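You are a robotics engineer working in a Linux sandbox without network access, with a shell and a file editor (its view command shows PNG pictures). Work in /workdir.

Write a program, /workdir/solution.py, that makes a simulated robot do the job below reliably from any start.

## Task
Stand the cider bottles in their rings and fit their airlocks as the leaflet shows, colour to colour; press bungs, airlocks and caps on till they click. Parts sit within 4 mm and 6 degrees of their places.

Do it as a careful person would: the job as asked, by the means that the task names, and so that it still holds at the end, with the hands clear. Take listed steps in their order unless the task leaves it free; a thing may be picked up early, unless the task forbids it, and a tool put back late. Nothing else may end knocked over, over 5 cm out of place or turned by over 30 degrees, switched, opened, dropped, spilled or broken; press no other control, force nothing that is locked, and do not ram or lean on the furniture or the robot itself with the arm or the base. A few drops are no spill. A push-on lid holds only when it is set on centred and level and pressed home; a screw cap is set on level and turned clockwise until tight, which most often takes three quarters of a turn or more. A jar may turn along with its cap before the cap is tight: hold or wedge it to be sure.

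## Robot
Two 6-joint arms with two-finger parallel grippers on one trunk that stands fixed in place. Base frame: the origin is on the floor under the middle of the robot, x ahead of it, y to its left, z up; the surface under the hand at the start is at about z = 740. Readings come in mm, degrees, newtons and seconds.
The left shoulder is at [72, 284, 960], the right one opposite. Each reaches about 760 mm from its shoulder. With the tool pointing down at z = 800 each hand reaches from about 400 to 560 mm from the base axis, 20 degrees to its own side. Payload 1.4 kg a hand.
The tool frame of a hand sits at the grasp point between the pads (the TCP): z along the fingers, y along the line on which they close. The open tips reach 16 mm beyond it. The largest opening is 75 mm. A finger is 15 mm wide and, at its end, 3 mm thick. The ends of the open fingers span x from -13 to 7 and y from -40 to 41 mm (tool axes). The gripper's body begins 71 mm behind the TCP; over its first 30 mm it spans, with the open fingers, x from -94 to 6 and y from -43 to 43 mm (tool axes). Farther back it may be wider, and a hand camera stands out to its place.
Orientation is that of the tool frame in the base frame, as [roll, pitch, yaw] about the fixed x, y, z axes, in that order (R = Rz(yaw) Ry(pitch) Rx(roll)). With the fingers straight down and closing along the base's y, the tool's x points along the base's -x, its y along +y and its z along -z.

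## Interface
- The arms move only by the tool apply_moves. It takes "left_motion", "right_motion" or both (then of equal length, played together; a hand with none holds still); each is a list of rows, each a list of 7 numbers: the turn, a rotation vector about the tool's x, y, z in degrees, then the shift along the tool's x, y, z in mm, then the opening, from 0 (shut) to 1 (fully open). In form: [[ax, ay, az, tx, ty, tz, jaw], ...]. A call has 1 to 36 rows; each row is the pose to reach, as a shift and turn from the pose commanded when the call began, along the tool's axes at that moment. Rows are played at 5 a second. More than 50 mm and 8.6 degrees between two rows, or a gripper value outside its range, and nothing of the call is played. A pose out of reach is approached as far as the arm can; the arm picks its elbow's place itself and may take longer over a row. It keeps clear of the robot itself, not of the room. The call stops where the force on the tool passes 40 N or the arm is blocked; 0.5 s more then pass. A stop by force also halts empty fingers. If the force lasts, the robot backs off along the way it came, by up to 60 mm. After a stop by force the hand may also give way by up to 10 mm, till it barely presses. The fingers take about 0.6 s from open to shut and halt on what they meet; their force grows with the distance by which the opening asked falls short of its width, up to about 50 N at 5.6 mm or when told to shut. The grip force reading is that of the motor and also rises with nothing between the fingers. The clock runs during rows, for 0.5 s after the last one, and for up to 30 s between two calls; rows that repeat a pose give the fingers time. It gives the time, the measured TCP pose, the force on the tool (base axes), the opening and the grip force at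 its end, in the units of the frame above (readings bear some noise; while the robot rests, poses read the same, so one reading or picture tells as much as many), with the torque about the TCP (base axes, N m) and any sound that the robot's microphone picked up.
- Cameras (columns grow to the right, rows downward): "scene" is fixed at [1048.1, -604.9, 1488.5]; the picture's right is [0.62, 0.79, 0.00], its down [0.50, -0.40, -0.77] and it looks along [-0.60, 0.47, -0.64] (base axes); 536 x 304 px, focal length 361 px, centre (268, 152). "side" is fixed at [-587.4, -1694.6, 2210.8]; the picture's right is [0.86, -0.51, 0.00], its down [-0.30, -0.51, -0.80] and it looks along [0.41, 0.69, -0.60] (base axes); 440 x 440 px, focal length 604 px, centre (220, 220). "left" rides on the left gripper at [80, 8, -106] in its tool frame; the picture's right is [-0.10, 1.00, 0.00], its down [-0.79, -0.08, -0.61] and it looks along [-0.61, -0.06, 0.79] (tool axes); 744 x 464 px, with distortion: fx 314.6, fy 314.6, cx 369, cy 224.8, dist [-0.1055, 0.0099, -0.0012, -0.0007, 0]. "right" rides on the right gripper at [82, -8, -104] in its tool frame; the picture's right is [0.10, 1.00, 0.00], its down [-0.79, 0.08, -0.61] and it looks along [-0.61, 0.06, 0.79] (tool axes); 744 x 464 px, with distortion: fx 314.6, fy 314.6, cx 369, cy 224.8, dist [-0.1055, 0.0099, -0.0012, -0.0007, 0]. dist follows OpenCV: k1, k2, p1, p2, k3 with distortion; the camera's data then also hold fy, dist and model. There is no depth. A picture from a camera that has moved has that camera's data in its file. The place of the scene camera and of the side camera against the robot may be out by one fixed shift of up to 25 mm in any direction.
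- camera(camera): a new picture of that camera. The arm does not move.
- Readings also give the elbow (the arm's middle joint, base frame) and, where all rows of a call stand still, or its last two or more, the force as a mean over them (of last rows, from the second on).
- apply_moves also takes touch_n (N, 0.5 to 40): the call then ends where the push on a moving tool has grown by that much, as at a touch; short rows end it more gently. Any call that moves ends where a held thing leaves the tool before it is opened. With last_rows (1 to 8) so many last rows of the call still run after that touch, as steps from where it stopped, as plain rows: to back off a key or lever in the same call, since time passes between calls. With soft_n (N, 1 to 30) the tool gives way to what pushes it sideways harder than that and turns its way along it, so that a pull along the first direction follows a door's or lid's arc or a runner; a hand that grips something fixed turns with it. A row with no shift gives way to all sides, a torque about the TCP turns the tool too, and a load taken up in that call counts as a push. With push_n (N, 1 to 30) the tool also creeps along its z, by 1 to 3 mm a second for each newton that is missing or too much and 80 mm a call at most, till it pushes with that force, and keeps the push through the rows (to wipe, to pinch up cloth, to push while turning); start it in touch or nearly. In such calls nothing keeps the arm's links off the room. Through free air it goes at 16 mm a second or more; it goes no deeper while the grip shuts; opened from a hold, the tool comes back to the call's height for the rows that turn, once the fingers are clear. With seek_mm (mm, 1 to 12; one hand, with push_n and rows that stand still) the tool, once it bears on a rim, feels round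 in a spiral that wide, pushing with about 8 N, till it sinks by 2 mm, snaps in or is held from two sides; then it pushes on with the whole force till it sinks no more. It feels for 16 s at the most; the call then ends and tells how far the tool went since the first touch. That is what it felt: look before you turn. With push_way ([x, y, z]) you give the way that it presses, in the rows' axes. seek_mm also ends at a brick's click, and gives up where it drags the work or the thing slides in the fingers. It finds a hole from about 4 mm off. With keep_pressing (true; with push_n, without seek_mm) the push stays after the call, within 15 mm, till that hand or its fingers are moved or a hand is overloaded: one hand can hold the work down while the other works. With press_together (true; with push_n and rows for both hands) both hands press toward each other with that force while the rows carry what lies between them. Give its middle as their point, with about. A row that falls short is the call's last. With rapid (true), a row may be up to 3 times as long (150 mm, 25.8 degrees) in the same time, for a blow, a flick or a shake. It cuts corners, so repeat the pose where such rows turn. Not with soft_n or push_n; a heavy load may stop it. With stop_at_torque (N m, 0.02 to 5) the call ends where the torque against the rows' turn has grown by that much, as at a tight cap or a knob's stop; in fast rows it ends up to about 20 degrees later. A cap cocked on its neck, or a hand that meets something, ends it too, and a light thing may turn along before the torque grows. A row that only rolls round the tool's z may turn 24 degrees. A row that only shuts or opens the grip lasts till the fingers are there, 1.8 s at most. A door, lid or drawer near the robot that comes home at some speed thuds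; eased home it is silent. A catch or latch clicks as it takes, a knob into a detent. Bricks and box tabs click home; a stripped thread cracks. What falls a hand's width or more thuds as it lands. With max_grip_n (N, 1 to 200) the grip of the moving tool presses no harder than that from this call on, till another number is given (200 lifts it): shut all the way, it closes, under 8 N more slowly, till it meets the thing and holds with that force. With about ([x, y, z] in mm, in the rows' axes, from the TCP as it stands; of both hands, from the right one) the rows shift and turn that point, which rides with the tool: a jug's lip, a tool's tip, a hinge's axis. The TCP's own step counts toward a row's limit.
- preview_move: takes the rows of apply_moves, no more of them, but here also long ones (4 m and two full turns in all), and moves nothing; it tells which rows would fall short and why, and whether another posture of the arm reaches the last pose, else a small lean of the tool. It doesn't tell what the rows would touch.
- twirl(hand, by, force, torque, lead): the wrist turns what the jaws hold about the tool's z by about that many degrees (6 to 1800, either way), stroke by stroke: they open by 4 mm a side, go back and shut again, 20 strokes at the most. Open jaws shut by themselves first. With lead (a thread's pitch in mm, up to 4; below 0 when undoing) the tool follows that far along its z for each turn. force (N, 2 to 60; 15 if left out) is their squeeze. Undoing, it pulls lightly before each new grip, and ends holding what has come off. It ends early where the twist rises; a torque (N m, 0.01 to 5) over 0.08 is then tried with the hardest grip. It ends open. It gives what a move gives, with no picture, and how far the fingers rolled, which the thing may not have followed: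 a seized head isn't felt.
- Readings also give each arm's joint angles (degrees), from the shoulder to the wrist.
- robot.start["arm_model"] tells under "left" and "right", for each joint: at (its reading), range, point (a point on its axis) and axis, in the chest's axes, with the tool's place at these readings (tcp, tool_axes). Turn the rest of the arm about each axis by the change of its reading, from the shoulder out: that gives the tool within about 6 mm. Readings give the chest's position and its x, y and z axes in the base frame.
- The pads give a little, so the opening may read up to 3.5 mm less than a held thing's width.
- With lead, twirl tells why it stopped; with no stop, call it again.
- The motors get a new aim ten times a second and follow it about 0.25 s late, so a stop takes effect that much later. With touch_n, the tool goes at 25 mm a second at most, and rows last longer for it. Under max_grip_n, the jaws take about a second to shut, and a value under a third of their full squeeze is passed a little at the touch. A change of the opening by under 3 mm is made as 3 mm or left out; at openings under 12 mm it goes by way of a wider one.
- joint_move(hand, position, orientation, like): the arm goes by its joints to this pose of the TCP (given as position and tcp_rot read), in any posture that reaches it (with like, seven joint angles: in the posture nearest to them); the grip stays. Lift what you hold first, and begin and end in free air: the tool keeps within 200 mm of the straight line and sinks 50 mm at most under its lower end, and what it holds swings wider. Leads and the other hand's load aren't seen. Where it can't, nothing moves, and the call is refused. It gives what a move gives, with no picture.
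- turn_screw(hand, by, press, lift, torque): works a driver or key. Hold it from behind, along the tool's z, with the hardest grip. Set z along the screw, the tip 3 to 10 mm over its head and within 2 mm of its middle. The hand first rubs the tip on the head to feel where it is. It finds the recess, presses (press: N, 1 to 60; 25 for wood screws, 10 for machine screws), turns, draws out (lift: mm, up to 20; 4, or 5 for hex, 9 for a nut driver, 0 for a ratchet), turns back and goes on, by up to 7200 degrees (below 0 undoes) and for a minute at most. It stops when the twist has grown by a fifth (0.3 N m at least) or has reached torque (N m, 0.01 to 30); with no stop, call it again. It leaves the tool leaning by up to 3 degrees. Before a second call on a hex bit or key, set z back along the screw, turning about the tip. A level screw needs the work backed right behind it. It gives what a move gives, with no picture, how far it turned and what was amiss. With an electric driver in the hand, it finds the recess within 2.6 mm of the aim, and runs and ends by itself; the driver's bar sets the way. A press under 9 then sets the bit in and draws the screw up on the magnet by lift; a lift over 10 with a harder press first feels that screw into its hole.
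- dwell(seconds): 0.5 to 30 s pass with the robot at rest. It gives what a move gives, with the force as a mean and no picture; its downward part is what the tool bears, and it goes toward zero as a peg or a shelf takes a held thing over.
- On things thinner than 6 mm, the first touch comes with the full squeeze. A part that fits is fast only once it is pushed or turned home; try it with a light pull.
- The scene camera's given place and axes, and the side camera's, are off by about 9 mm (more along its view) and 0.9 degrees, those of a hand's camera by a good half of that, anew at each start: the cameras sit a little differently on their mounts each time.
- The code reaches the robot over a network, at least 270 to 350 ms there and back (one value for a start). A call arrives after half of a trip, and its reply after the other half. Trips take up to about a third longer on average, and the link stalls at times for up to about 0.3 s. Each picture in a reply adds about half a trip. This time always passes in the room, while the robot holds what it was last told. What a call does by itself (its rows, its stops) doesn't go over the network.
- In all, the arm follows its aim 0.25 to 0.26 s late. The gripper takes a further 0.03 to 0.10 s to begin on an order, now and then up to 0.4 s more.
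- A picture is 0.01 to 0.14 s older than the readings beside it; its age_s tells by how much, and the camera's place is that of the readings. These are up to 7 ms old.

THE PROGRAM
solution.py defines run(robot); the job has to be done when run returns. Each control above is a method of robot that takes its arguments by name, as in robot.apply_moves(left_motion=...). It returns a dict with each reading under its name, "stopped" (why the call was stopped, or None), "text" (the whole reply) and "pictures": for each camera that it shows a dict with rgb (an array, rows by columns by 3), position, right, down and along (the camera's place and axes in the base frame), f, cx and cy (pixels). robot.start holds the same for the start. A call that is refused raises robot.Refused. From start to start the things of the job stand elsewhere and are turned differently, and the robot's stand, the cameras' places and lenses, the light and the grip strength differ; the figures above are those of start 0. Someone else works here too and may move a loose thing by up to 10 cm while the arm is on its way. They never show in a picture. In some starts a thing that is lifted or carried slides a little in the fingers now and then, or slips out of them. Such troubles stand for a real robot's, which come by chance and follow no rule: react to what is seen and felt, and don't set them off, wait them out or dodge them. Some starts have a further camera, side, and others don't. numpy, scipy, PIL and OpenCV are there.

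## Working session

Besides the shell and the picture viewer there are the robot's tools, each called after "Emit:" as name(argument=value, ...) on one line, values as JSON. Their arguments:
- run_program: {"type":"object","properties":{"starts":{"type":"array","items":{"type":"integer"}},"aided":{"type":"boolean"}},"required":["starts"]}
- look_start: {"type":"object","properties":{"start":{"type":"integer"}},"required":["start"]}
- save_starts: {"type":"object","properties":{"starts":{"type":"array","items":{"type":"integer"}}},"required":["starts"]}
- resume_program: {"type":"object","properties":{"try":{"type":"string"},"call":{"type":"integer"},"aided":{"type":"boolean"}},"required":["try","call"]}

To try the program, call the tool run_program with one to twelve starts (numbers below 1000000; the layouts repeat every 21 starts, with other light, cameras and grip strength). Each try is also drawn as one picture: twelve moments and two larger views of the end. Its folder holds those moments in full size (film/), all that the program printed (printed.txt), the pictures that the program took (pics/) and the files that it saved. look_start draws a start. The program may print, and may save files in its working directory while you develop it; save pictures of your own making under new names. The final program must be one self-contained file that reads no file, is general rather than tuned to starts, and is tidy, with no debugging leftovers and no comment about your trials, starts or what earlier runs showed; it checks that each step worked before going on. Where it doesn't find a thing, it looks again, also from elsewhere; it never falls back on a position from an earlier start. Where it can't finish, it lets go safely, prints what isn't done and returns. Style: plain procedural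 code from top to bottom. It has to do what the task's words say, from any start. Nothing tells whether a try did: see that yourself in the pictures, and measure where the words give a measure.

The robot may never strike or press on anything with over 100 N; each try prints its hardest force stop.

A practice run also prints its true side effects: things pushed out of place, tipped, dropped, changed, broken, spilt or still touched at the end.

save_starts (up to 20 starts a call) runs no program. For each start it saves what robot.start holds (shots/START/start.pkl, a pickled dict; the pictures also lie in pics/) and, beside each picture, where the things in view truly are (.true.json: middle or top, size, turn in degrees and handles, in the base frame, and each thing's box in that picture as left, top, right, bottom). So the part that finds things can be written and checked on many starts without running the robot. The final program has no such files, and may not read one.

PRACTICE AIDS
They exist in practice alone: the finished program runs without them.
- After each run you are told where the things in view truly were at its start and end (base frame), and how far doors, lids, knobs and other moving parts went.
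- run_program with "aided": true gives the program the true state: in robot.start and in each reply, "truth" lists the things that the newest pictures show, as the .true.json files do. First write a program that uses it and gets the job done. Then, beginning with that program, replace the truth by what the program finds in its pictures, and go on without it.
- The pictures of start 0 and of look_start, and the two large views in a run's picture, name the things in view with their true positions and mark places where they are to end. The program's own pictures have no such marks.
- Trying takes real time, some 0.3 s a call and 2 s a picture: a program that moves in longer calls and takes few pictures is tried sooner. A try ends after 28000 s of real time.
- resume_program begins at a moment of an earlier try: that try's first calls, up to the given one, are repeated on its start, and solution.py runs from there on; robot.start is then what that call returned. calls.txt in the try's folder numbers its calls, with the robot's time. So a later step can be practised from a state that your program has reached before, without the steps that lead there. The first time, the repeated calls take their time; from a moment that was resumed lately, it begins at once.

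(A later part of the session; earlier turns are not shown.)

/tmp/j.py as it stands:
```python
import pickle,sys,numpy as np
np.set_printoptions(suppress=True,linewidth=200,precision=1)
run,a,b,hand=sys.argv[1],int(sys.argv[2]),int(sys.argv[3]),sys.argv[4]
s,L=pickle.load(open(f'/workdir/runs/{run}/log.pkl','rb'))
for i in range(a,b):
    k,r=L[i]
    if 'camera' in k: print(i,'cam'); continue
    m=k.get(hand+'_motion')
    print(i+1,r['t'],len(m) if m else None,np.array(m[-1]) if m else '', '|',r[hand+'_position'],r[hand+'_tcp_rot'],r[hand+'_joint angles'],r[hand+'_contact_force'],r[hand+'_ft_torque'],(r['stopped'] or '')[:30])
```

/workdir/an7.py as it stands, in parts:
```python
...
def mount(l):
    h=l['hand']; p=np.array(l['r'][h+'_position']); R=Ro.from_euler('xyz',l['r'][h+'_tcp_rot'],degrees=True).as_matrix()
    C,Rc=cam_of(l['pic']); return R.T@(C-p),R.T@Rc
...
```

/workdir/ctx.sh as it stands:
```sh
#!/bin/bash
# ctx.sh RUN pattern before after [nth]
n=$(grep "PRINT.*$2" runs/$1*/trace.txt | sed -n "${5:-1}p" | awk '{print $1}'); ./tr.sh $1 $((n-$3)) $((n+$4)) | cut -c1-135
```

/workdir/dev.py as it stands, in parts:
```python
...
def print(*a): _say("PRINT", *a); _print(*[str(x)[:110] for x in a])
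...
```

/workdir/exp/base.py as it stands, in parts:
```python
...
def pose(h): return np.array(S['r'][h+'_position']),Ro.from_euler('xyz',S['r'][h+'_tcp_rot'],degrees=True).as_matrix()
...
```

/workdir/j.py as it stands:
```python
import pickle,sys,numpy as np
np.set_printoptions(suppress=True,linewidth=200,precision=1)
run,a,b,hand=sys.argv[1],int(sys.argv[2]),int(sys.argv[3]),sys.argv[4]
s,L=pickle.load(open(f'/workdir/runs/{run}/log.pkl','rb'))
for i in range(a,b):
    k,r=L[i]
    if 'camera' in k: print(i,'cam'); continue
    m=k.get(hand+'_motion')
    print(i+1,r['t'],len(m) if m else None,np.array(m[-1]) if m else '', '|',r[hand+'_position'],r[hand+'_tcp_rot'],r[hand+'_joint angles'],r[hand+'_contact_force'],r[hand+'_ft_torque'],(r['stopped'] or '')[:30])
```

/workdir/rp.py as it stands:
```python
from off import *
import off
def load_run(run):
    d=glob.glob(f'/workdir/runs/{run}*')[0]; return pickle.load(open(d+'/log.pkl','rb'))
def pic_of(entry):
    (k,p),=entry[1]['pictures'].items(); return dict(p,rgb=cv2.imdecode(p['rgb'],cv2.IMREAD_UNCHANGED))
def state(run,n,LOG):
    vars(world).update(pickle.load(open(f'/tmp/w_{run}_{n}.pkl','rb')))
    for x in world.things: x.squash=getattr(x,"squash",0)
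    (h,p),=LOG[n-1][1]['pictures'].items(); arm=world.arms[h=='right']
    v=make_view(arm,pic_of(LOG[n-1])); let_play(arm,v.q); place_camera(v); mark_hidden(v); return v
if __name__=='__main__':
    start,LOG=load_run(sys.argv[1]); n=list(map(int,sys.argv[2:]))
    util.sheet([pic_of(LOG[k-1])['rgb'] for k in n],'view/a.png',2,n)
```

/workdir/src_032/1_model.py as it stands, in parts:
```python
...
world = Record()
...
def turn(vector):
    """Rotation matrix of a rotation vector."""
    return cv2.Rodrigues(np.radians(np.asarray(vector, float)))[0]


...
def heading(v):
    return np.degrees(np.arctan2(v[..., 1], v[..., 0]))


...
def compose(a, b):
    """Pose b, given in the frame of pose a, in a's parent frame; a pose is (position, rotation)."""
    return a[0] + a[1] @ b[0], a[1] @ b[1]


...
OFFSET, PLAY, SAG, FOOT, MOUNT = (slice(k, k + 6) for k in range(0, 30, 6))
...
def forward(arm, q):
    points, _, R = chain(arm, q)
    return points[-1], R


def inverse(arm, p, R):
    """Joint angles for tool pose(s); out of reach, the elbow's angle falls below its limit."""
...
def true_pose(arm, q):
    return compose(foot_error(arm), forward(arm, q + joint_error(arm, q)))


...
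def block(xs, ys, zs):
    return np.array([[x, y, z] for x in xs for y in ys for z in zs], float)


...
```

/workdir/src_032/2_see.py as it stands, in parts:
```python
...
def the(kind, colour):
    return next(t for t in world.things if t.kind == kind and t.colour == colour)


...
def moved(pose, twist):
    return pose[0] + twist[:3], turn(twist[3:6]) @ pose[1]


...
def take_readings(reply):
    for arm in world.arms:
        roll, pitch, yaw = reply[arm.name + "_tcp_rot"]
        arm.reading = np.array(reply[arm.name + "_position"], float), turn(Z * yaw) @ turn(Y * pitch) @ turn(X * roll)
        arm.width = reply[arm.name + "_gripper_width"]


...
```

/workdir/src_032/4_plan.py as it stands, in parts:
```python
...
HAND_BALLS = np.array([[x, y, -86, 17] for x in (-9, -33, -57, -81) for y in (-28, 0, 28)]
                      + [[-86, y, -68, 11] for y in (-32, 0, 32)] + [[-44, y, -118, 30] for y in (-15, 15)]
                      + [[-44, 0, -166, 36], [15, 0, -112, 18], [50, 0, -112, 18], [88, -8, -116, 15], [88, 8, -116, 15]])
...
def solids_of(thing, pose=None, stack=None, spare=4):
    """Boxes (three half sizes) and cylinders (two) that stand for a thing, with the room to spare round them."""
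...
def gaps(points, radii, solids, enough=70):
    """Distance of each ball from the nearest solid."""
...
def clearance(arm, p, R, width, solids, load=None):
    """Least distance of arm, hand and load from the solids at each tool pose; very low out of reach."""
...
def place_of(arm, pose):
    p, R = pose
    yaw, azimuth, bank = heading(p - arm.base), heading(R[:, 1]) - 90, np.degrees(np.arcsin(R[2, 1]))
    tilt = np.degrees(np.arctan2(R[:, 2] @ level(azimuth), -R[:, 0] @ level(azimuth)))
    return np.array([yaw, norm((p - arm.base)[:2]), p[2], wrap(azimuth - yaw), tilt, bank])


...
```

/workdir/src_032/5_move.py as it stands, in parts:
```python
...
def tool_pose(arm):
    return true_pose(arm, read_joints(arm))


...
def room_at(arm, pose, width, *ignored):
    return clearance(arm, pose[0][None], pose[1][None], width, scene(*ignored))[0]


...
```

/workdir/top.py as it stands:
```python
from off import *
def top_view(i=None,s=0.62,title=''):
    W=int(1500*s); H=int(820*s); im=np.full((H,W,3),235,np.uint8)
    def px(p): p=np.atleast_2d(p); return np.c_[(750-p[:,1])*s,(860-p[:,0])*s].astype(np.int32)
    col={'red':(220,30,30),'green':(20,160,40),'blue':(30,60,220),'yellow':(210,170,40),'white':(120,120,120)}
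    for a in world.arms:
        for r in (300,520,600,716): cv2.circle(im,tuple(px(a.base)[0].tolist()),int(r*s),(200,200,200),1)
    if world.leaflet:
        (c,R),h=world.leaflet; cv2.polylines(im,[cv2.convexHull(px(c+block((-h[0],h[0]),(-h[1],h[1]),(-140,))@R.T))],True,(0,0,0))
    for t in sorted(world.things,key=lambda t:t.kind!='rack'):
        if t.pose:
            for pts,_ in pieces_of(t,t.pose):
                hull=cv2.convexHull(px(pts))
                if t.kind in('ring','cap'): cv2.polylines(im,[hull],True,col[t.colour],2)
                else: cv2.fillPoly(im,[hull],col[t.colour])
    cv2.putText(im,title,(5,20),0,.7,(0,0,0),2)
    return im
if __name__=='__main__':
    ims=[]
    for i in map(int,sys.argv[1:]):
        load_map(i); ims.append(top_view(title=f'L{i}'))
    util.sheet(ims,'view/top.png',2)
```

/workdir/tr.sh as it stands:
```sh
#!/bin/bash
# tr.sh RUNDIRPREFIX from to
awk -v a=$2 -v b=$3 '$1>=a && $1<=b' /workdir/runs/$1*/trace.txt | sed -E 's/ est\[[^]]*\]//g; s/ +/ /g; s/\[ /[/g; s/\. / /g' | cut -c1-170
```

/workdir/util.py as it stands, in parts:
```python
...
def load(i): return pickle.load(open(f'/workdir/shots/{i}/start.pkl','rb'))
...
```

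```bash
cd /workdir && cat src/3_find.py; cat t39.py; cat dev.py | head -80
```

```text
# ---------------------------------------------------------------- finding things

# For each kind: the height of the middle of its colour, and the least area of it (mm2) worth a try.
PATCH = {"ring": (15, 1500), "bottle": (50, 900), "bung": (18, 450), "cap": (10, 550), "airlock": (17, 600),
         "float": (30, 150), "rack": (25, 4000)}
LIKELY, SURE = 0.2, 0.8  # support for a pose: what one picture can give, and what takes several


def in_workspace(kind, point):
    """Whether a thing of the job may be at this point: within reach, near the others, and before the leaflet."""
    if world.table is not None and norm((world.table - point)[:, :2]).min() > (280 if kind == "bottle" else 170):
        return False
    if world.leaflet:
        (centre, R), half = world.leaflet
        depth, across, _ = (point - centre) @ R
        if depth > -half[0] and abs(across) < half[1] * 1.3:
            return False
    reach = min(norm((point - arm.base)[:2]) for arm in world.arms)
    return reach < 790 and (point[0] > 130 or abs(point[1]) > 450)


def paleness(view):
    """How much bluer than its surroundings each pixel is: white things stand out from wood."""
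    if "white" not in view.tints:
        blue = view.rgb[..., 2]
        view.tints["white"] = packed(blue / (cv2.medianBlur(blue.copy(), 61) + 8.0) - 1)
    return unpacked(view.tints["white"])


def seeds(view, thing, explained):
    """Middles of the patches of a thing's colour that no known thing explains."""
    tint = paleness(view) if thing.colour == "white" else unpacked(view.tints[thing.colour])
    mask = (tint > {"white": 0.04, "yellow": 0.085}.get(thing.colour, 0.17)) & (explained == 0) & (view.behind_hand == 0)
    mask = cv2.morphologyEx(mask.astype(np.uint8), cv2.MORPH_OPEN, np.ones((2, 2) if thing.kind == "ring" else (3, 3)))
    height, area = PATCH[thing.kind]
    height += TRAY if thing.kind == "ring" else TABLE
    found = []
    for contour in cv2.findContours(mask, cv2.RETR_EXTERNAL, cv2.CHAIN_APPROX_NONE)[0]:
        if len(contour) < 12:
            continue
        corner = contour[:, 0].min(0) - 1
        patch = np.zeros(contour[:, 0].max(0)[::-1] - corner[::-1] + 2, np.uint8)
        cv2.fillPoly(patch, [contour - corner], 1)
        middle = np.argwhere(patch).mean(0)[::-1] + corner
        centre, *beside = cast(view, middle + np.array([[0, 0], [1, 0], [0, 1]]), height)
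        scale = view.lens["f"] / norm(centre - view.camera[0])
        size = patch.sum() / scale ** 2
        smallest = area * (0.25 if thing.kind in ("bung", "cap") else 0.7)
        if size < smallest or (thing.colour == "white" and size > 4000) or not in_workspace(thing.kind, centre):
            continue
        found.append(centre)
        if size > 3 * area and thing.kind in ("bung", "cap", "airlock", "float"):
            depth = cv2.distanceTransform(patch, cv2.DIST_L2, 3)
            for _ in range(4):
                _, deepest, _, at = cv2.minMaxLoc(depth)
                point = cast(view, at + corner, height)[0]
                if deepest > 0.4 * RADIUS[thing.kind] * scale and norm(point - centre) > 14:
                    found.append(point)
                cv2.circle(depth, at, int(28 * scale), 0, -1)
    return found


def resting_spread(kind):
    """How exactly a thing rests in its usual way: shifts (mm) and turns (degrees); airlocks may lie on other parts."""
    return {"rack": [200, 200, 0.5, 0.2, 0.2, 30], "airlock": [200, 200, 3, 6, 6, 30]}.get(
        kind, [200, 200, 0.4, 0.3, 0.3, 0])


def resting_poses(thing, seed, eye):
    """Poses, with their spread, in which a thing seen at this point may rest; once work has begun it may have fallen."""
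    kind, ground = thing.kind, np.r_[seed[:2], TRAY if thing.kind == "ring" else TABLE]
    begun, leans = world.table is not None, [0] * (kind != "airlock")
    if kind == "rack":
        return [(resting(kind, ground, yaw, 0), resting_spread(kind)) for yaw in range(0, 180, 12)]
    leans += [180] * (begun and kind in UPSIDE_DOWN)
    poses = [(resting(kind, ground, 0, lean), resting_spread("cap")) for lean in leans]
    for lean in FALLEN.get(kind, ()) if begun or kind == "airlock" else ():
        low = ground + (seed - eye) * [1, 1, 0] * (TABLE + RADIUS[kind] - seed[2]) / (seed - eye)[2]
        off_centre = {"airlock": 11, "bottle": -17}.get(kind, 0)
        spread = resting_spread(kind) if kind == "airlock" else [200, 200, 0.8, 2.5, 2.5, 30]
        poses += [(resting(kind, low + level(yaw) * off_centre, yaw, lean), spread) for yaw in range(0, 360, 24)]
    return poses


def is_clear(thing, pose):
    """No other loose thing is known to be at this very place."""
    return all(other is thing or not other.pose or other.holder or other.kind == "ring"
               or norm(middle_of(other) - middle_of(thing, pose)) > (32 if other.kind == "bottle" else 16)
               for other in world.things)


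def middle_of(thing, pose=None):
    p, R = pose or thing.pose
    return p + R[:, 2] * LENGTH.get(thing.kind, 30) / 2


def on_axis(thing, height):
    return thing.pose[0] + thing.pose[1][:, 2] * height


def is_fallen_bottle(thing, pose):
    return thing.kind == "bottle" and not is_standing(pose)


def remember():
    return world.cov.copy(), [arm.errors.copy() for arm in world.arms], [thing.pose for thing in world.things]


def restore(memory):
    world.cov = memory[0].copy()
    for arm, errors in zip(world.arms, memory[1]):
        arm.errors = errors.copy()
    for thing, pose in zip(world.things, memory[2]):
        thing.pose = pose


def candidates(view, thing, near=None):
    """Poses in which a thing would explain an unexplained patch of its colour, the best first."""
    explained = np.zeros_like(view.behind_hand)
    for other in world.things:
        if other.pose and other is not thing and not other.holder:
            paint_thing(explained, view, other)
    tries, found, memory = [], [], remember()
    for seed in seeds(view, thing, cv2.dilate(explained, np.ones((3, 3)))):
        if near is None or norm((seed - near)[:2]) < 150:
            reach = 20 * view.lens["f"] / norm(seed - view.camera[0])
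            lines = [(outline(view, thing, pose), pose, sigma)
                     for pose, sigma in resting_poses(thing, seed, view.camera[0])]
            ranked = [(best_shift(view, thing.colour, line, reach)[1], pose, sigma, reach)
                      for line, pose, sigma in lines if line.share > 0.35 and len(line.points) >= 10]
            tries += sorted(ranked, key=lambda t: -t[0])[:5]
    for _, pose, sigma, reach in sorted(tries, key=lambda t: -t[0])[:10]:
        assume(thing, pose, sigma)
        match = fit(view, thing, reach)
        if (match and match.score > 0.65 and match.line.share > 0.35 and match.surprise < 4
                and is_clear(thing, match.pose) and looks_right(view, thing, match)):
            found.append((match, pose, sigma))
        restore(memory)
    return sorted(found, key=lambda f: -f[0].score * f[0].line.share - 0.05 * f[1][1][2, 2])


def track(view, thing):
    """Match a known thing where it is expected."""
    match = fit(view, thing)
    if match and match.score > 0.5 and match.count >= 10 and match.surprise < 4.5 and (
            thing.holder or len(thing.stack) > 1 or looks_right(view, thing, match)):
        absorb(view, match)
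        return match


def study(view):
    """Update all things that a picture shows, and note their matches."""
    let_play(view.arm, view.q)
    place_camera(view)
    mark_hidden(view)
    for thing in world.things:
        thing.seen = track(view, thing) if thing.pose and thing.holder in (None, view.arm) else None


def support(thing, views):
    """How strongly these pictures speak for the thing's pose (above 0) or against it."""
    total = 0.0
    for view in views:
        place_camera(view)
        share = outline(view, thing, thing.pose).share
        if share > 0.3:
            match = track(view, thing)
            total += share * ((match.score ** 2 if match else 0) - 0.3)
    return total


def locate(thing, views, near=None, least=LIKELY):
    """Find a thing afresh: of all poses that some picture suggests, take the one that most pictures bear out."""
    thing.pose = thing.holder = None
    for view in views:
        place_camera(view)
        mark_hidden(view)
    memory, tried, best = remember(), [], (least, None, None)
    for view in views:
        place_camera(view)
        for match, pose, sigma in candidates(view, thing, near):
            if all(norm(match.pose[0] - p) > 5 for p in tried):
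                tried.append(match.pose[0])
                assume(thing, pose, sigma)
                absorb(view, match)
                total = match.line.share * (match.score ** 2 - 0.3)
                total += support(thing, [other for other in views if other is not view])
                best = max(best, (total * (1 + 0.1 * pose[1][2, 2]), remember(), match), key=lambda b: b[0])
                restore(memory)
                place_camera(view)
        if best[0] > 4:
            break
    restore(best[1] or memory)
    thing.ends_known = True
    if best[2] and world.table is not None and (thing.kind == "float" or is_fallen_bottle(thing, thing.pose)):
        thing.ends_known = any(track(view, thing) and ends_agree(view, thing, thing.pose) > 0 for view in views)
    return best[2]


def locate_missing(views, least):
    for thing in world.things:
        if not thing.pose:
            locate(thing, views, least=least)


def refit(view, thing, poses, sigma, least, allowed=lambda pose: True):
    """Fit a thing from each of these poses and keep the best match, if its score is good enough."""
    memory, best = remember(), (least, None, None)
    for pose in poses:
        assume(thing, pose, sigma, thing.holder)
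        match = fit(view, thing)
        if (match and match.score > best[0] and match.surprise < 4 and allowed(match.pose)
                and looks_right(view, thing, match)):
            absorb(view, match)
            best = match.score, remember(), match
        restore(memory)
        place_camera(view)
    restore(best[1] or memory)
    place_camera(view)
    return best[2]


def swung(pose, pivot, lean):
    """A pose turned by this rotation vector about a point."""
    return pivot + turn(lean) @ (pose[0] - pivot), turn(lean) @ pose[1]


def find_askew(view, thing):
    """Find a part that has come to sit askew on its stack."""
    pivot = on_axis(thing, min(LENGTH[thing.kind] / 2, 13))
    leans = [0 * X, *(22 * level(np.arange(0, 360, 60.0)))]
    return refit(view, thing, [moved(swung(thing.pose, pivot, lean), np.r_[4 * Z, 0 * X]) for lean in leans],
                 [5, 5, 4, 10, 10, 0], 0.7)


def find_slid(view, thing):
    """Find a held part that has slid or swung in the fingers."""
    def facing(pose):
        return np.sign(pose[1][:, 2] @ (view.camera[0] - middle_of(thing, pose)))

    # A squat part has the same outline from above and from below: take it that the same end faces the camera.
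    end, squat = facing(pose_in(view, thing)), thing.kind in ("bung", "cap")
    poses = [moved(swung(thing.pose, HOLD[thing.kind][1] * Z, Y * lean), np.r_[thing.pose[1][:, 2] * slide, 0 * X])
             for lean, slide in ((0, 0), (-15, 0), (15, 0), (-30, 0), (30, 0), (0, -9), (0, 9))]
    return refit(view, thing, poses, [4, 1, 4, 3, 8, 3], thing.seen.score + 0.12 if thing.seen else 0.6,
                 lambda pose: not squat or facing(pose) == end)


def find_better(view, thing):
    """Find a pose of a loose part that suits the picture clearly better than its present match."""
    memory, ends_known = remember(), thing.ends_known
    match = locate(thing, [view], middle_of(thing))
    if match and match.score > thing.seen.score + 0.12:
        return match
    restore(memory)
    thing.ends_known = ends_known
    place_camera(view)
    mark_hidden(view)
    return None


def shows_float(view, bottle):
    """Whether the white top of a float shows in a stack's cup."""
    top = on_axis(bottle, SEAT["float"] + LENGTH["float"])
    away = unit((top - view.camera[0]) * [1, 1, 0])
    rgb = sample(view.rgb, project(view, top + 4 * away + lathe((0, 2), (0, 4))))
    return (rgb.min(1) / (rgb.max(1) + 1) > 0.72).mean() > 0.5


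def find_leaflet(views):
    """The standing leaflet as a leaning box (pose, half sizes), from its bottom edge; None if no picture shows it."""
    edges = []
    for view in views:
        place_camera(view)
        pale = (paleness(view) > 0.07) & (view.behind_hand == 0) & (view.owner == 0)
        pale = cv2.morphologyEx(pale.astype(np.uint8), cv2.MORPH_OPEN, np.ones((2, 2)))
        for contour in cv2.findContours(pale, cv2.RETR_EXTERNAL, cv2.CHAIN_APPROX_SIMPLE)[0]:
            corners = cast(view, cv2.approxPolyDP(cv2.convexHull(contour), 4, True), TABLE)
            for a, b in zip(corners, np.roll(corners, 1, 0)):
                middle, back = (a + b) / 2, unit(np.cross(Z, b - a))
                back *= np.sign(back @ middle)
                faces_robot = back @ unit(middle * [1, 1, 0]) > 0.8 and 550 < norm(middle[:2]) < 950
                if 150 < norm(a - b) < 460 and faces_robot and ((corners - middle) @ back).max() > 100:
                    edges.append((a, b, back))
    if not edges:
        return None
    ends = np.array([edge[:2] for edge in edges])
    on_line = [np.abs((ends - a) @ back).max(1) < 10 for a, _, back in edges]
    best = int(np.argmax([norm(ends[on, 0] - ends[on, 1]).sum() for on in on_line]))
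    R = turn(Z * heading(edges[best][2])) @ turn(Y * 18)
    across = (ends[on_line[best]] - edges[best][0]) @ R[:, 1]
    centre = edges[best][0] + R @ [50, (across.min() + across.max()) / 2, 140]
    return (centre, R), np.array([50, max(np.ptp(across) / 2, 210), 160])


def map_table(views):
    """Calibrate both arms on their survey pictures and find all things in them."""
    for arm in world.arms:
        calibrate_on_fingers(arm, [view for view in views if view.arm is arm])
    blank = world.cov.copy()
    plain = [thing for thing in world.things if thing.kind in ("bung", "cap")]
    for view in views:
        study(view)
        for thing in plain:
            for match, pose, sigma in [] if thing.pose else candidates(view, thing)[:1]:
                if match.score > 0.85 and match.line.share > 0.9:
                    assume(thing, pose, sigma)
                    absorb(view, match)
    for thing in world.things:
        if thing.pose is None or support(thing, views) < 1:
            locate(thing, views, least=SURE)
    world.cov = blank
    for thing in world.things:
        if thing.pose:
            assume(thing, thing.pose, np.minimum(resting_spread(thing.kind), 4))
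    for view in views:
        study(view)
    world.leaflet = find_leaflet(views)
from rp import *
run,n=sys.argv[1].split(':'); n=int(n); start,LOG=load_run(run)
vars(world).update(pickle.load(open(f'/tmp/w_{run}_{n}.pkl','rb')))
k,r=LOG[n-1]; name=[x for x in k if 'motion' in x][0]; arm=world.arms['right' in name]
o=forward(arm,arm.command); tgt=the(*sys.argv[2].split('-'))
for row in k[name][::2]:
    q=inverse(arm,*compose(o,(np.array(row[3:6]),turn(row[:3])))); p,R=true_pose(arm,q)
    load=arm.load and balls_of(arm.load.kind,arm.load.pose)
    print(p.round(),q.round(),place_of(arm,(p,R)).round(),'gap %.0f'%clearance(arm,p[None],R[None],arm.width,solids_of(tgt),load)[0])
print(r[arm.name+'_position'],r[arm.name+'_joint angles'],r[arm.name+'_elbow'],tgt.pose[0],tgt.stack)


# ======== development wrapper
import pickle as _pk, time as _time, traceback as _tb
_LOG, _TRACE = [], []
def _truth(thing):
    T = [t for t in (world.reply.get("truth") or []) if t["name"].split()[-1] == thing.kind and (thing.colour in ("white", "yellow") or t["name"].startswith(thing.colour))]
    if not T: return ""
    pose = compose(tool_pose(thing.holder), thing.pose) if thing.holder else thing.pose
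    if pose is None: return " true%s" % [t["centre"] for t in T]
    c = middle_of(thing, pose); t = min(T, key=lambda t: norm(np.array(t["centre"]) - c))
    return " est%s t%.0f err%s t%s" % (c.round(1), between(pose[1][:, 2], Z), (c - t["centre"]).round(1), t["tilt"])
def _say(*a): _TRACE.append("%3d %6.1f " % (len(_LOG), world.reply["t"]) + " ".join(map(str, a)))
def _name(t): return t.kind[:3] + "-" + t.colour[0] if hasattr(t, "kind") else t.name if hasattr(t, "name") else ""
_ask = ask
_CAP = [1150, 16]
def ask(control, **kw):
    if len(_LOG) >= _CAP[0] or sum("PRINT" in x for x in _TRACE) > _CAP[1]: raise KeyError("dev cap")
    reply = _ask(control, **kw)
    r = dict(reply); world.reply = {**world.reply, **r}
    r["pictures"] = {k: dict(p, rgb=cv2.imencode(".png", np.ascontiguousarray(p["rgb"]), [cv2.IMWRITE_PNG_COMPRESSION, 1])[1]) for k, p in (r.get("pictures") or {}).items()}
    _LOG.append((kw, r))
    if r.get("heard") or r.get("stopped"): _say("   HEARD/STOP", r.get("heard"), r.get("stopped"))
    return reply
def _wrap(name, after=None):
    f = globals()[name]
    def g(*a, **k):
        if not after: _say(name, *[_name(x) for x in a], a[1].info.round() if name == "pick" else "")
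        r = f(*a, **k)
        if after: _say("  ", name, after(r, *a))
        return r
    globals()[name] = g
for _n in ("inspect", "tow", "pick", "put_down", "insert", "press", "search", "recover", "survey"): _wrap(_n)
_fits = {}
_fit = fit
def fit(view, thing, reach=None):
    m = _fit(view, thing, reach); _fits[thing.slot] = m; return m
def _m(t): m = t.seen or _fits.get(t.slot); return "[%.2f n%d s%.1f]" % (m.score, m.count, m.surprise) if m else "[none]"
_wrap("look", lambda r, arm, *w: " | ".join(_name(t) + ("" if t.seen else " UNSEEN") + _m(t) + _truth(t) for t in w))
_wrap("settle", lambda r, arm, pose, *a: "miss%s trim%s" % ((tool_pose(arm)[0] - pose[0]).round(1), arm.trim.round(1)))
for _n in ("dip", "hook_on"): _wrap(_n, lambda r, arm, mouth, R: "%s %s" % ((mouth - foot_of(arm))[2] > 2, (foot_of(arm) - mouth).round(1)))
_wrap("sink", lambda r, *a: r); _wrap("find_slid", lambda r, v, t: "%s %s" % (r and round(r.score, 2), _truth(t)))
_wrap("shows_float", lambda r, v, b: "%s %s" % (r, sample(v.rgb, project(v, on_axis(b, 221) + np.outer([4, 0], unit((b.pose[0] - v.camera[0]) * [1, 1, 0])) - np.outer([0, 25], Z))).round().tolist())); _wrap("find_askew", lambda r, v, t: "%s %s" % (bool(r), _truth(t)))
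_wrap("set_jaws", lambda r, arm, *a: "w%.1f f%.1f" % (arm.width, world.reply[arm.name + "_finger_force"]))
_wrap("push_until_click", lambda r, *a: r)
_wrap("locate", lambda r, t, *a: "%s %s %s" % (_name(t), r and round(r.score, 2), _truth(t)))
_print = print
def print(*a): _say("PRINT", *a); _print(*[str(x)[:110] for x in a])
_run = run
def run(robot):
    t0 = _time.process_time(); np.set_printoptions(suppress=True, linewidth=200)
    start = dict(robot.start, pictures={k: dict(p, rgb=None) for k, p in robot.start["pictures"].items()}); world.reply = robot.start
    try: _run(robot)
    except Exception: _print(_tb.format_exc()[-900:] if 'dev cap' not in _tb.format_exc()[-30:] else 'DEV CAP')
    _print("calls %d pics %d t %.0f cpu %.0f" % (len(_LOG), sum("camera" in k for k, _ in _LOG), world.reply["t"], _time.process_time() - t0))
    open("trace.txt", "w").write("\n".join(_TRACE) + "\n"); _pk.dump((start, _LOG), open("log.pkl", "wb"))
```

```bash
cd /workdir && ./tr.sh 032_start259 250 290 | cut -c1-220; python j.py 032_start259 257 275 right | cut -c1-200; cat t44.py | head -30
```

```text
252 487.7 HEARD/STOP snap None
253 490.2 push_until_click True
254 491.7 pick air-g [68 42 0 0 72 34 0.]
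257 502.9 look air-g[0.93 n87 s1.6] t91 err[-0.8 -0.1 -0.4] t90
259 505.9 locate rac-y None true[[547.0, 46.0, 755.0]]
259 505.9 locate flo-w None true[[604.0, -92.0, 762.0], [556.0, 168.0, 762.0], [474.0, 174.0, 762.0]]
259 505.9 look air-g[0.95 n111 s4.0] t91 err[0.8 1.1 -0.4] t90
260 510.0 HEARD/STOP None stopped in row 6 (right hand): the force on the tool passed its limit at 40 N (the readings are from after the stop); the commanded pose is now 
260 510.0 PRINT green airlock: stopped in row 6 (right hand): the force on the tool passed its limit at 40 N (the readings are from after the stop); the commanded pose is
260 510.0 recover 
261 511.7 pick air-g [53 38 0 -15 72 34 0.]
263 514.8 look air-g[0.91 n79 s1.2] t92 err[-0.5 -2 0.2] t91
265 517.9 locate rac-y 0.98 t0 err[0.5 -0.6 -0.2] t0
265 517.9 look air-g[0.96 n116 s2.7] t91 err[0.7 -1.1 -0.3] t91
270 526.3 settle miss[-0.3 -0.4 0.3] trim[-0.1 1.2 -1.4 1.1 -0.5 -0.1]
271 529.3 set_jaws w32.0 f19.6
272 531.1 HEARD/STOP None stopped in row 5 (right hand): the force on the tool passed its limit at 40 N (the readings are from after the stop); the commanded pose is now 
272 531.1 PRINT green airlock: stopped in row 5 (right hand): the force on the tool passed its limit at 40 N (the readings are from after the stop); the commanded pose is
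272 531.1 recover 
273 532.8 put_down right 
274 532.8 locate rac-y 1.0 t0 err[1.3 -2.4 0.1] t0
274 532.8 locate flo-w None true[[604.0, -92.0, 762.0], [556.0, 168.0, 762.0], [474.0, 174.0, 762.0]]
274 532.8 find_slid 0.82 t91 err[1.7 -3 1.6] t91
274 532.8 look air-g[0.82 n91 s1.5] t91 err[1.7 -3 1.6] t91
277 543.3 locate cap-g 1.0 t0 err[-3.8 -1.2 -0.1] t0
277 543.3 locate air-r 0.89 t91 err[-3.3 -0.2 -0.5] t90
277 543.3 look air-g[0.95 n105 s0.9] t89 err[-5.9 0.1 0.1] t89
279 547.4 settle miss[0.1 0.5 -1 ] trim[-0 -0.2 0.6 -0.3 -0.5 -0.2]
281 550.6 set_jaws w52.3 f0.1
282 552.5 pick air-b [297 40 0 15 42 34 0.]
287 571.3 look air-b[0.97 n93 s2.4] t90 err[0.3 1.4 -0.8] t90
289 574.4 locate rac-y None true[[538.0, 47.0, 755.0]]
289 574.4 look air-b[0.96 n91 s2.1] t90 err[0.3 1.5 -0.8] t90
290 576.9 settle miss[-0.1 -0 0.7] trim[0 0 0 0 0 0.]
258 505.9 6 [ 0.3 -0.2 -0.1 16.9 -0.  39.6  0.6] | [617.6, 29.0, 801.4] [-176.9, 47.7, -112.1] [25.6, 72.7, 0.0, 39.5, 26.9, 62.8, -30.7] [2.9, 1.2, -0.1] [0.03, 0.02, 0.0] 
258 cam
260 510.0 6 [ 0.3 -0.1  0.1  7.8 -2.4 20.6  0.6] | [642.4, 43.4, 801.1] [-171.7, 53.0, -108.1] [25.5, 78.3, 0.0, 31.9, 22.4, 61.7, -29.7] [-3.4, -1.8, -2.8] [0.03, -0.03, 0.0] stopped in row 6 (right 
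261 511.7 4 [  0.    0.1  -0.1 -14.   -2.3 -26.4   0.6] | [636.2, 32.0, 833.0] [-171.2, 53.0, -107.9] [24.8, 69.9, 0.0, 41.5, 21.1, 61.5, -30.2] [4.2, 1.1, 0.0] [-0.02, 0.07, 0.01] 
262 514.8 7 [  8.5   9.1  13.5  -0.6  17.8 -27.    0.8] | [610.0, 20.1, 846.7] [-178.9, 45.2, -129.1] [27.4, 62.4, 0.0, 48.8, 25.7, 74.7, -16.9] [0.6, 0.1, 0.2] [-0.01, -0.06, 0.03] 
262 cam
264 517.9 6 [ 2.6  0.1  3.6 16.6 -2.3 37.8  0.8] | [624.2, 31.6, 814.2] [-179.4, 45.9, -133.7] [28.2, 69.7, 0.0, 42.6, 23.1, 77.7, -12.8] [2.5, 0.8, 1.5] [0.02, 0.08, 0.03] 
264 cam
266 521.3 7 [ 0.1  0.   0.2  8.9 -0.6 22.9  0.8] | [630.0, 36.9, 786.5] [-180.0, 45.1, -134.8] [28.4, 76.7, 0.0, 34.3, 25.0, 78.2, -12.0] [-0.5, 0.5, -0.5] [-0.04, 0.01, 0.0] 
267 522.5 1 [-0.3  0.3  0.1  2.7  0.5  1.9  0.8] | [631.1, 38.6, 786.7] [-179.9, 45.3, -134.7] [28.5, 77.5, 0.0, 32.9, 25.5, 78.2, -12.0] [-5.6, -2.8, 1.1] [0.0, -0.04, 0.02] 
268 523.7 1 [-0.3  0.5  0.2  3.7  0.2  1.   0.8] | [627.7, 36.2, 781.0] [179.2, 44.4, -135.3] [28.3, 77.6, 0.0, 33.5, 25.9, 77.8, -11.8] [6.6, 2.8, 0.8] [0.01, 0.09, 0.01] 
269 525.0 1 [ 0.  -0.2 -0.1 -1.1 -0.3  0.2  0.8] | [629.9, 37.1, 783.7] [179.3, 44.9, -135.2] [28.3, 77.7, 0.0, 32.9, 25.9, 77.8, -11.8] [-5.8, -3.4, 0.9] [-0.03, -0.01, -0.02] 
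270 526.3 1 [ 0.   0.2 -0.1  1.3  0.3  0.5  0.8] | [629.0, 36.6, 782.3] [179.3, 44.6, -134.9] [28.3, 77.9, 0.0, 32.6, 26.3, 77.6, -12.2] [-2.0, -1.2, -0.1] [-0.01, -0.01, -0.01] 
271 529.3 3 [0. 0. 0. 0. 0. 0. 0.] | [630.0, 37.4, 783.9] [179.5, 44.8, -134.7] [28.4, 78.0, 0.0, 32.1, 26.4, 77.7, -12.2] [-6.5, -3.6, 0.6] [0.03, -0.03, -0.01] 
272 531.1 9 [  0.    0.   -0.  -24.1   0.3 -25.4   0. ] | [622.0, 32.2, 783.8] [178.7, 42.6, -135.2] [28.3, 77.0, 0.0, 33.1, 28.8, 77.7, -12.3] [5.5, 2.1, -1.4] [-0.04, 0.05, -0.03] stopped in row 5 (
273 532.8 4 [  0.    0.   -0.  -11.8  -0.3 -27.6   0. ] | [616.0, 25.4, 814.5] [178.8, 42.8, -135.4] [28.0, 69.9, 0.0, 40.4, 28.4, 77.6, -12.4] [4.2, 2.6, -1.2] [0.01, 0.04, 0.01] 
273 cam
275 538.7 10 [   3.7  -10.     6.7  -54.1  141.8 -103.5    0. ] | [495.5, 101.6, 929.8] [174.8, 52.5, -145.4] [42.7, 38.0, 0.0, 79.0, 10.3, 91.2, 4.9] [2.1, 2.5, -0.5] [0.01, 0.0, 0.02] 
from off import *
import top
def W(run,n):
    vars(world).update(pickle.load(open(f'/tmp/w_{run}_{n}.pkl','rb')))
if __name__=='__main__':
    ims=[]
    for a in sys.argv[1:]:
        run,n=a.split(':'); W(run,n); ims.append(top.top_view(title=a))
    util.sheet(ims,'view/top.png',2)
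```

```bash
cd /workdir && cat > t51.py <<'E'
from rp import *
run=sys.argv[1]; start,LOG=load_run(run)
for n,calls in ((257,(259,260)),(265,(266,270,271,272))):
    vars(world).update(pickle.load(open(f'/tmp/w_{run}_{n}.pkl','rb')))
    arm=world.arms[1]; rack=the('rack','yellow')
    print('rack',rack.pose[0].round(),heading(rack.pose[1][:,0]).round())
    for c in calls:
        k,r=LOG[c-1]
        if 'right_position' not in r: continue
        take_readings(r); p,R=tool_pose(arm)
        H=p+HAND_BALLS[:,:3]@R.T
        g=gaps(H,HAND_BALLS[:,3],solids_of(rack))
        cam=compose((p,R),moved(arm.mount,arm.errors[MOUNT]))[0]
        print(c,p.round(),place_of(arm,(p,R)).round(),'gaps',g[-6:].round(),'cam',cam.round(),'in rack',((cam-rack.pose[0])@rack.pose[1]).round(), 'all',room_at(arm,(p,R),arm.width,the('airlock','green')).round())
        loc=(block((-90,90),(-30,30),(30,))@rack.pose[1].T+rack.pose[0]-p)@R
        print('   rack corners in tool',loc.round().tolist())
E
python t51.py 032_start259; python t44.py 032_start259:257 032_start259:265
```

```text
rack [546.  47. 740.] 95.0
260 [647.  31. 777.] [ 29. 674. 777.  38.  47.  -4.] gaps [70. 70. 59. 43. 56. 48.] cam [613. -84. 793.] in rack [-136.  -57.   53.] all -7.0
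   rack corners in tool [[65.0, 33.0, -63.0], [81.0, 86.0, -86.0], [-46.0, 115.0, 52.0], [-30.0, 168.0, 29.0]]
rack [546.  46. 740.] 95.0
266 [632.  19. 763.] [ 29. 655. 763.  18.  38.  -0.] gaps [70. 70. 54. 36. 40. 31.] cam [563. -75. 797.] in rack [-123.   -7.   57.] all 7.0
   rack corners in tool [[56.0, -4.0, -52.0], [90.0, 37.0, -80.0], [-41.0, 127.0, 23.0], [-6.0, 168.0, -4.0]]
270 [631.  18. 759.] [ 29. 653. 759.  19.  38.   0.] gaps [70. 70. 51. 33. 40. 30.] cam [563. -76. 794.] in rack [-124.   -7.   54.] all 4.0
   rack corners in tool [[53.0, -4.0, -54.0], [87.0, 37.0, -81.0], [-44.0, 127.0, 22.0], [-9.0, 168.0, -5.0]]
271 [632.  19. 761.] [ 29. 655. 761.  19.  38.  -0.] gaps [70. 70. 52. 34. 40. 30.] cam [564. -75. 795.] in rack [-123.   -8.   55.] all 5.0
   rack corners in tool [[55.0, -4.0, -54.0], [89.0, 37.0, -81.0], [-42.0, 127.0, 23.0], [-8.0, 168.0, -5.0]]
272 [623.  14. 762.] [ 29. 645. 762.  19.  36.   1.] gaps [70. 70. 56. 40. 46. 37.] cam [557. -80. 800.] in rack [-127.   -0.   60.] all 6.0
   rack corners in tool [[50.0, -7.0, -46.0], [85.0, 35.0, -71.0], [-49.0, 124.0, 29.0], [-14.0, 165.0, 3.0]]
```

View /workdir/view/top.png

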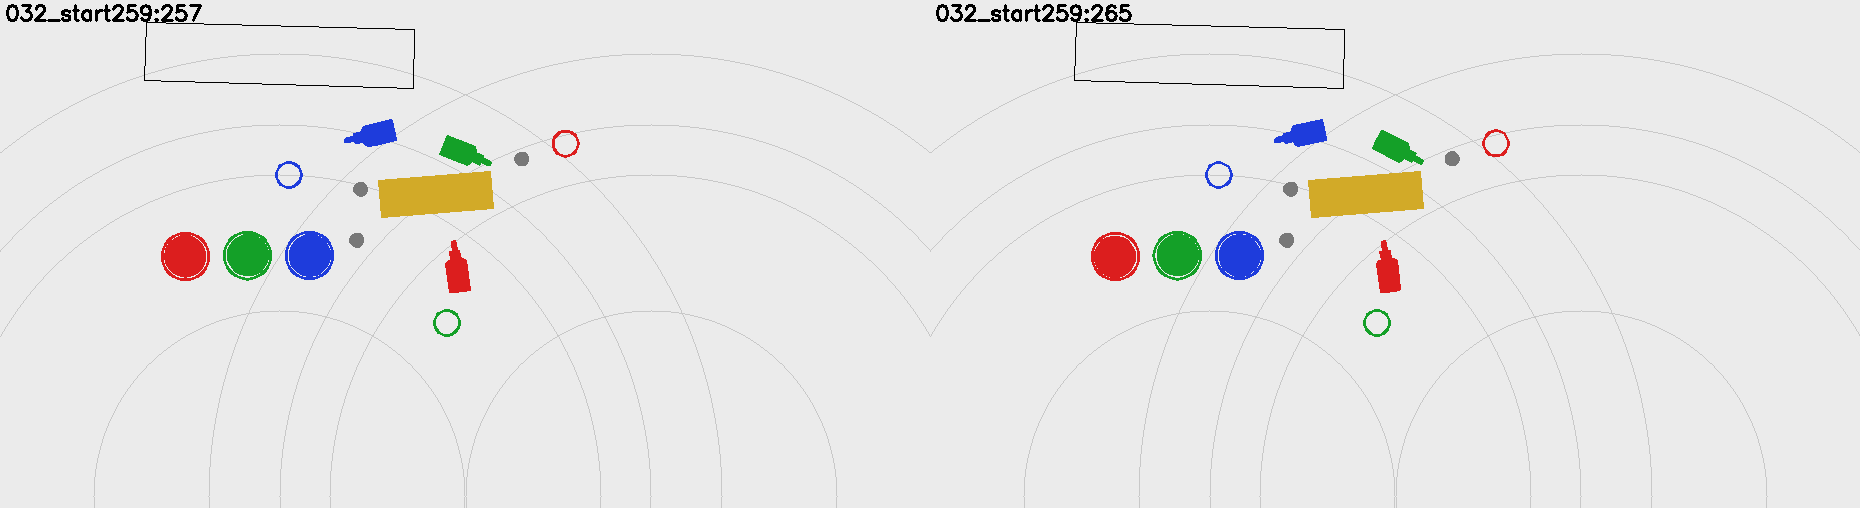

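```bash
cd /workdir && cat > t52.py <<'E'
from rp import *
run=sys.argv[1]; start,LOG=load_run(run)
vars(world).update(pickle.load(open(f'/tmp/w_{run}_259.pkl','rb')))
arm=world.arms[1]; th=the('airlock','green')
fl=[t for t in world.things if t.kind=='float']; print([t.pose[0].round(1) for t in fl], heading(th.pose[1][:,2]))
k,r=LOG[259]; o=forward(arm,arm.command)
for row in k['right_motion']:
    q=inverse(arm,*compose(o,(np.array(row[3:6]),turn(row[:3])))); p,R=true_pose(arm,q)
    cam=compose((p,R),moved(arm.mount,arm.errors[MOUNT]))[0]
    print(p.round(),place_of(arm,(p,R)).round(),'cam',cam.round(),'room %.1f'%room_at(arm,(p,R),54,th), ['%.0f'%clearance(arm,p[None],R[None],54,solids_of(t))[0] for t in fl])
print(arm.errors[MOUNT].round(1), arm.mount[0])
E
python t52.py 032_start259; ./tr.sh 032_start259 254 259 | cut -c1-150; python j.py 032_start259 254 261 right | cut -c1-200
```

```text
[array([603.7, -92.1, 740.6]), array([472.5, 174.5, 739.8]), array([554.7, 168.2, 739.6])] 67.6611087174894
[620.  15. 777.] [ 29. 642. 777.  38.  42.  -0.] cam [587. -98. 803.] room 11.3 ['21', '70', '70']
[622.  18. 770.] [ 29. 646. 770.  38.  42.  -0.] cam [589. -95. 796.] room 10.1 ['15', '70', '70']
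[624.  21. 762.] [ 30. 649. 762.  38.  42.  -0.] cam [591. -92. 788.] room 7.1 ['9', '70', '70']
[625.  22. 760.] [ 30. 651. 760.  38.  42.  -0.] cam [592. -91. 785.] room 4.2 ['7', '70', '70']
[625.  22. 760.] [ 30. 651. 760.  38.  42.  -0.] cam [592. -91. 785.] room 4.2 ['7', '70', '70']
[625.  22. 760.] [ 30. 651. 760.  38.  42.  -0.] cam [592. -91. 785.] room 4.2 ['7', '70', '70']
[-9.3 -4.4  8.8  0.1 -0.1  0.3] [  79.11   -8.57 -106.4 ]
254 491.7 pick air-g [68 42 0 0 72 34 0.]
257 502.9 look air-g[0.93 n87 s1.6] t91 err[-0.8 -0.1 -0.4] t90
259 505.9 locate rac-y None true[[547.0, 46.0, 755.0]]
259 505.9 locate flo-w None true[[604.0, -92.0, 762.0], [556.0, 168.0, 762.0], [474.0, 174.0, 762.0]]
259 505.9 look air-g[0.95 n111 s4.0] t91 err[0.8 1.1 -0.4] t90
255 495.7 None  | [264.4, -459.5, 1110.3] [177.4, 34.1, 141.1] [-39.8, -17.5, 0.0, 92.3, 71.2, 86.9, -0.8] [0.5, -1.6, 0.2] [0.0, -0.01, -0.01] 
256 502.9 31 [-65.3  -9.3 -80.  173.5 574.3 234.2   0.6] | [610.0, 13.1, 841.1] [-177.1, 47.5, -112.4] [24.5, 64.6, 0.0, 46.2, 28.8, 62.2, -31.4] [-3.7, -2.0, 0.1] [0.01, -0.01, -0.03] 
256 cam
258 505.9 6 [ 0.3 -0.2 -0.1 16.9 -0.  39.6  0.6] | [617.6, 29.0, 801.4] [-176.9, 47.7, -112.1] [25.6, 72.7, 0.0, 39.5, 26.9, 62.8, -30.7] [2.9, 1.2, -0.1] [0.03, 0.02, 0.0] 
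258 cam
260 510.0 6 [ 0.3 -0.1  0.1  7.8 -2.4 20.6  0.6] | [642.4, 43.4, 801.1] [-171.7, 53.0, -108.1] [25.5, 78.3, 0.0, 31.9, 22.4, 61.7, -29.7] [-3.4, -1.8, -2.8] [0.03, -0.03, 0.0] stopped in row 6 (right 
261 511.7 4 [  0.    0.1  -0.1 -14.   -2.3 -26.4   0.6] | [636.2, 32.0, 833.0] [-171.2, 53.0, -107.9] [24.8, 69.9, 0.0, 41.5, 21.1, 61.5, -30.2] [4.2, 1.1, 0.0] [-0.02, 0.07, 0.01] 
```

```bash
cd /workdir && ./ctx.sh 032_start252 "not where" 6 8 | cut -c1-190; echo ------; ./ctx.sh 032_start253 "badly" 9 4 | cut -c1-190
```

```text
428 802.1 pick flo-w [-30 56 0 0 33 22 0.]
432 815.1 look flo-w[1.00 n90 s1.3] t0 err[-0.6 -1.3 -0.3] t0
434 818.0 locate flo-w None true[[316.0, -224.0, 762.0], [488.0, -501.0, 762.0], [739.0, -301.0, 762.0]]
434 818.0 look flo-w UNSEEN[0.82 n74 s4.6] t0 err[-0.6 -1.3 -0.3] t0
434 818.0 PRINT white float: it is not where it was
434 818.0 recover 
434 818.0 search flo-w 
438 824.3 locate flo-w None true[[316.0, -224.0, 762.0], [488.0, -501.0, 762.0], [739.0, -301.0, 762.0]]
440 829.4 locate flo-w 1.0 t0 err[1.1 0.2 -0.2] t0
440 829.4 pick flo-w [-30 56 0 0 33 22 0.]
------
436 854.6 look flo-w[1.00 n87 s1.4] t0 err[1.5 -0.2 0.4] t0
438 857.2 look flo-w[0.89 n80 s1.6] t0 err[1.8 -0.7 0.4] t0
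442 863.3 settle miss[-0.2 -0.4 -0.9] trim[-0.1 0.1 -0.1 -0 -0.1 -0 ]
443 866.1 set_jaws w20.8 f12.0
444 868.8 insert left bot-r 
445 868.8 look flo-w[0.96 n86 s3.8] t1 err[1.4 -2.8 -0.9] t1
445 868.8 PRINT white float: it lies badly in the fingers
445 868.8 recover 
446 871.0 put_down left 
447 871.0 look flo-w[0.97 n87 s0.8] t2 err[1.4 -0.4 1.4] t0
```

```bash
cd /workdir && ./ctx.sh 032_start258 "badly" 9 4 | cut -c1-190; echo ------; ./ctx.sh 032_start258 "round it" 6 6 | cut -c1-190; echo -----;  ./ctx.sh 032_start267 "badly" 9 4 | cut -c1-190
```

```text
182 350.5 look bun-r[0.95 n61 s1.5] t0 err[1 1.2 -0.2] t0
184 353.3 look bun-r[1.00 n63 s1.6] t0 err[1.3 1.1 -0.3] t0
186 356.8 settle miss[-0.2 0 -0 ] trim[-0 0.2 -0.1 -0.1 0.1 -0 ]
187 359.9 set_jaws w31.5 f8.6
188 362.2 insert right bot-r 
189 362.2 look bun-r[0.95 n63 s2.5] t3 err[2 1.6 -0.4] t0
189 362.2 PRINT red bung: it lies badly in the fingers
189 362.2 recover 
190 364.8 put_down right 
191 364.8 look bun-r[1.00 n62 s1.6] t2 err[2 1.6 -0.1] t0
------
 41 95.2 look flo-w[0.90 n81 s2.2] t0 err[0.5 3.4 -0.1] t0
 46 102.8 settle miss[-12.4 -6 -20.2] trim[0 3.1 -4 3.3 0.1 -0 ]
 46 102.8 PRINT white float: the fingers did not get round it
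 46 102.8 recover 
 47 104.4 pick flo-w [25 48 0 0 33 22 0.]
 49 106.5 look flo-w[1.00 n83 s1.6] t0 err[1.4 2.6 -0.1] t0
 51 109.2 look flo-w[0.90 n81 s0.9] t0 err[1.5 2.8 -0.1] t0
-----
423 798.8 look flo-w[0.90 n64 s2.1] t0 err[1.4 -1.1 -0.3] t0
423 798.8 pick flo-w [7 42 0 0 33 22 0.]
425 801.5 look flo-w[1.00 n78 s1.6] t0 err[2 -0.4 -0.3] t0
427 804.1 look flo-w[0.92 n82 s0.9] t0 err[2.3 -0.1 -0.3] t0
429 807.3 settle miss[0.3 0.6 0 ] trim[-0 0.2 -0.1 0.1 -0 0 ]
430 810.3 set_jaws w21.3 f9.9
431 812.5 insert right bot-g 
432 812.5 find_slid 0.88 t1 err[2 0.3 1.3] t0
432 812.5 look flo-w[0.88 n79 s1.9] t1 err[2 0.3 1.3] t0
432 812.5 PRINT white float: it lies badly in the fingers
432 812.5 recover 
433 815.0 put_down right 
434 815.0 look flo-w[0.96 n86 s1.3] t1 err[1.1 0.7 1.5] t0
```

```bash
cd /workdir && cat rp.py | head -20; cat replay.py; (timeout 560 python replay.py 032_start258 46 189 > /tmp/r1.txt 2>&1 &) ; timeout 560 python replay.py 032_start253 445 | tail -3; cat /tmp/r1.txt | tail -3
```

```text
from off import *
import off
def load_run(run):
    d=glob.glob(f'/workdir/runs/{run}*')[0]; return pickle.load(open(d+'/log.pkl','rb'))
def pic_of(entry):
    (k,p),=entry[1]['pictures'].items(); return dict(p,rgb=cv2.imdecode(p['rgb'],cv2.IMREAD_UNCHANGED))
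def state(run,n,LOG):
    vars(world).update(pickle.load(open(f'/tmp/w_{run}_{n}.pkl','rb')))
    for x in world.things: x.squash=getattr(x,"squash",0)
    (h,p),=LOG[n-1][1]['pictures'].items(); arm=world.arms[h=='right']
    v=make_view(arm,pic_of(LOG[n-1])); let_play(arm,v.q); place_camera(v); mark_hidden(v); return v
if __name__=='__main__':
    start,LOG=load_run(sys.argv[1]); n=list(map(int,sys.argv[2:]))
    util.sheet([pic_of(LOG[k-1])['rgb'] for k in n],'view/a.png',2,n)
"""python replay.py RUN n1 n2 ... : replays a run's own program on its log; pickles the world just before calls n (1-based) are answered"""
import sys,glob,pickle,cv2,os,copy
d=glob.glob(f'/workdir/runs/{sys.argv[1]}*')[0]; stops=sorted(map(int,sys.argv[2:]))
start,LOG=pickle.load(open(d+'/log.pkl','rb'))
src=open(d+'/solution.py').read()
G={'__name__':'__main__'}; exec(compile(src,'sol','exec'),G); Record=G['Record']; G['_print']=lambda *a:None
class Done(BaseException): pass
class Rb:
    class Refused(Exception): pass
    n=0
    def call(s,**kw):
        s.n+=1
        if s.n in stops:
            w=G['world']; pickle.dump({k:v for k,v in vars(w).items() if k not in('robot','reply')},open(f'/tmp/w_{sys.argv[1]}_{s.n}.pkl','wb'))
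            if s.n==stops[-1]: raise Done
        if s.n>len(LOG): print('past end'); raise Done
        k,r=LOG[s.n-1]
        if set(k)!=set(kw): print('diverged',s.n); raise Done
        return dict(r,pictures={h:dict(p,rgb=cv2.imdecode(p['rgb'],cv2.IMREAD_UNCHANGED)) for h,p in r['pictures'].items()})
    camera=apply_moves=call
rb=Rb(); rb.start=start; os.chdir('/tmp')
try: G['run'](rb)
except Done: pass
```

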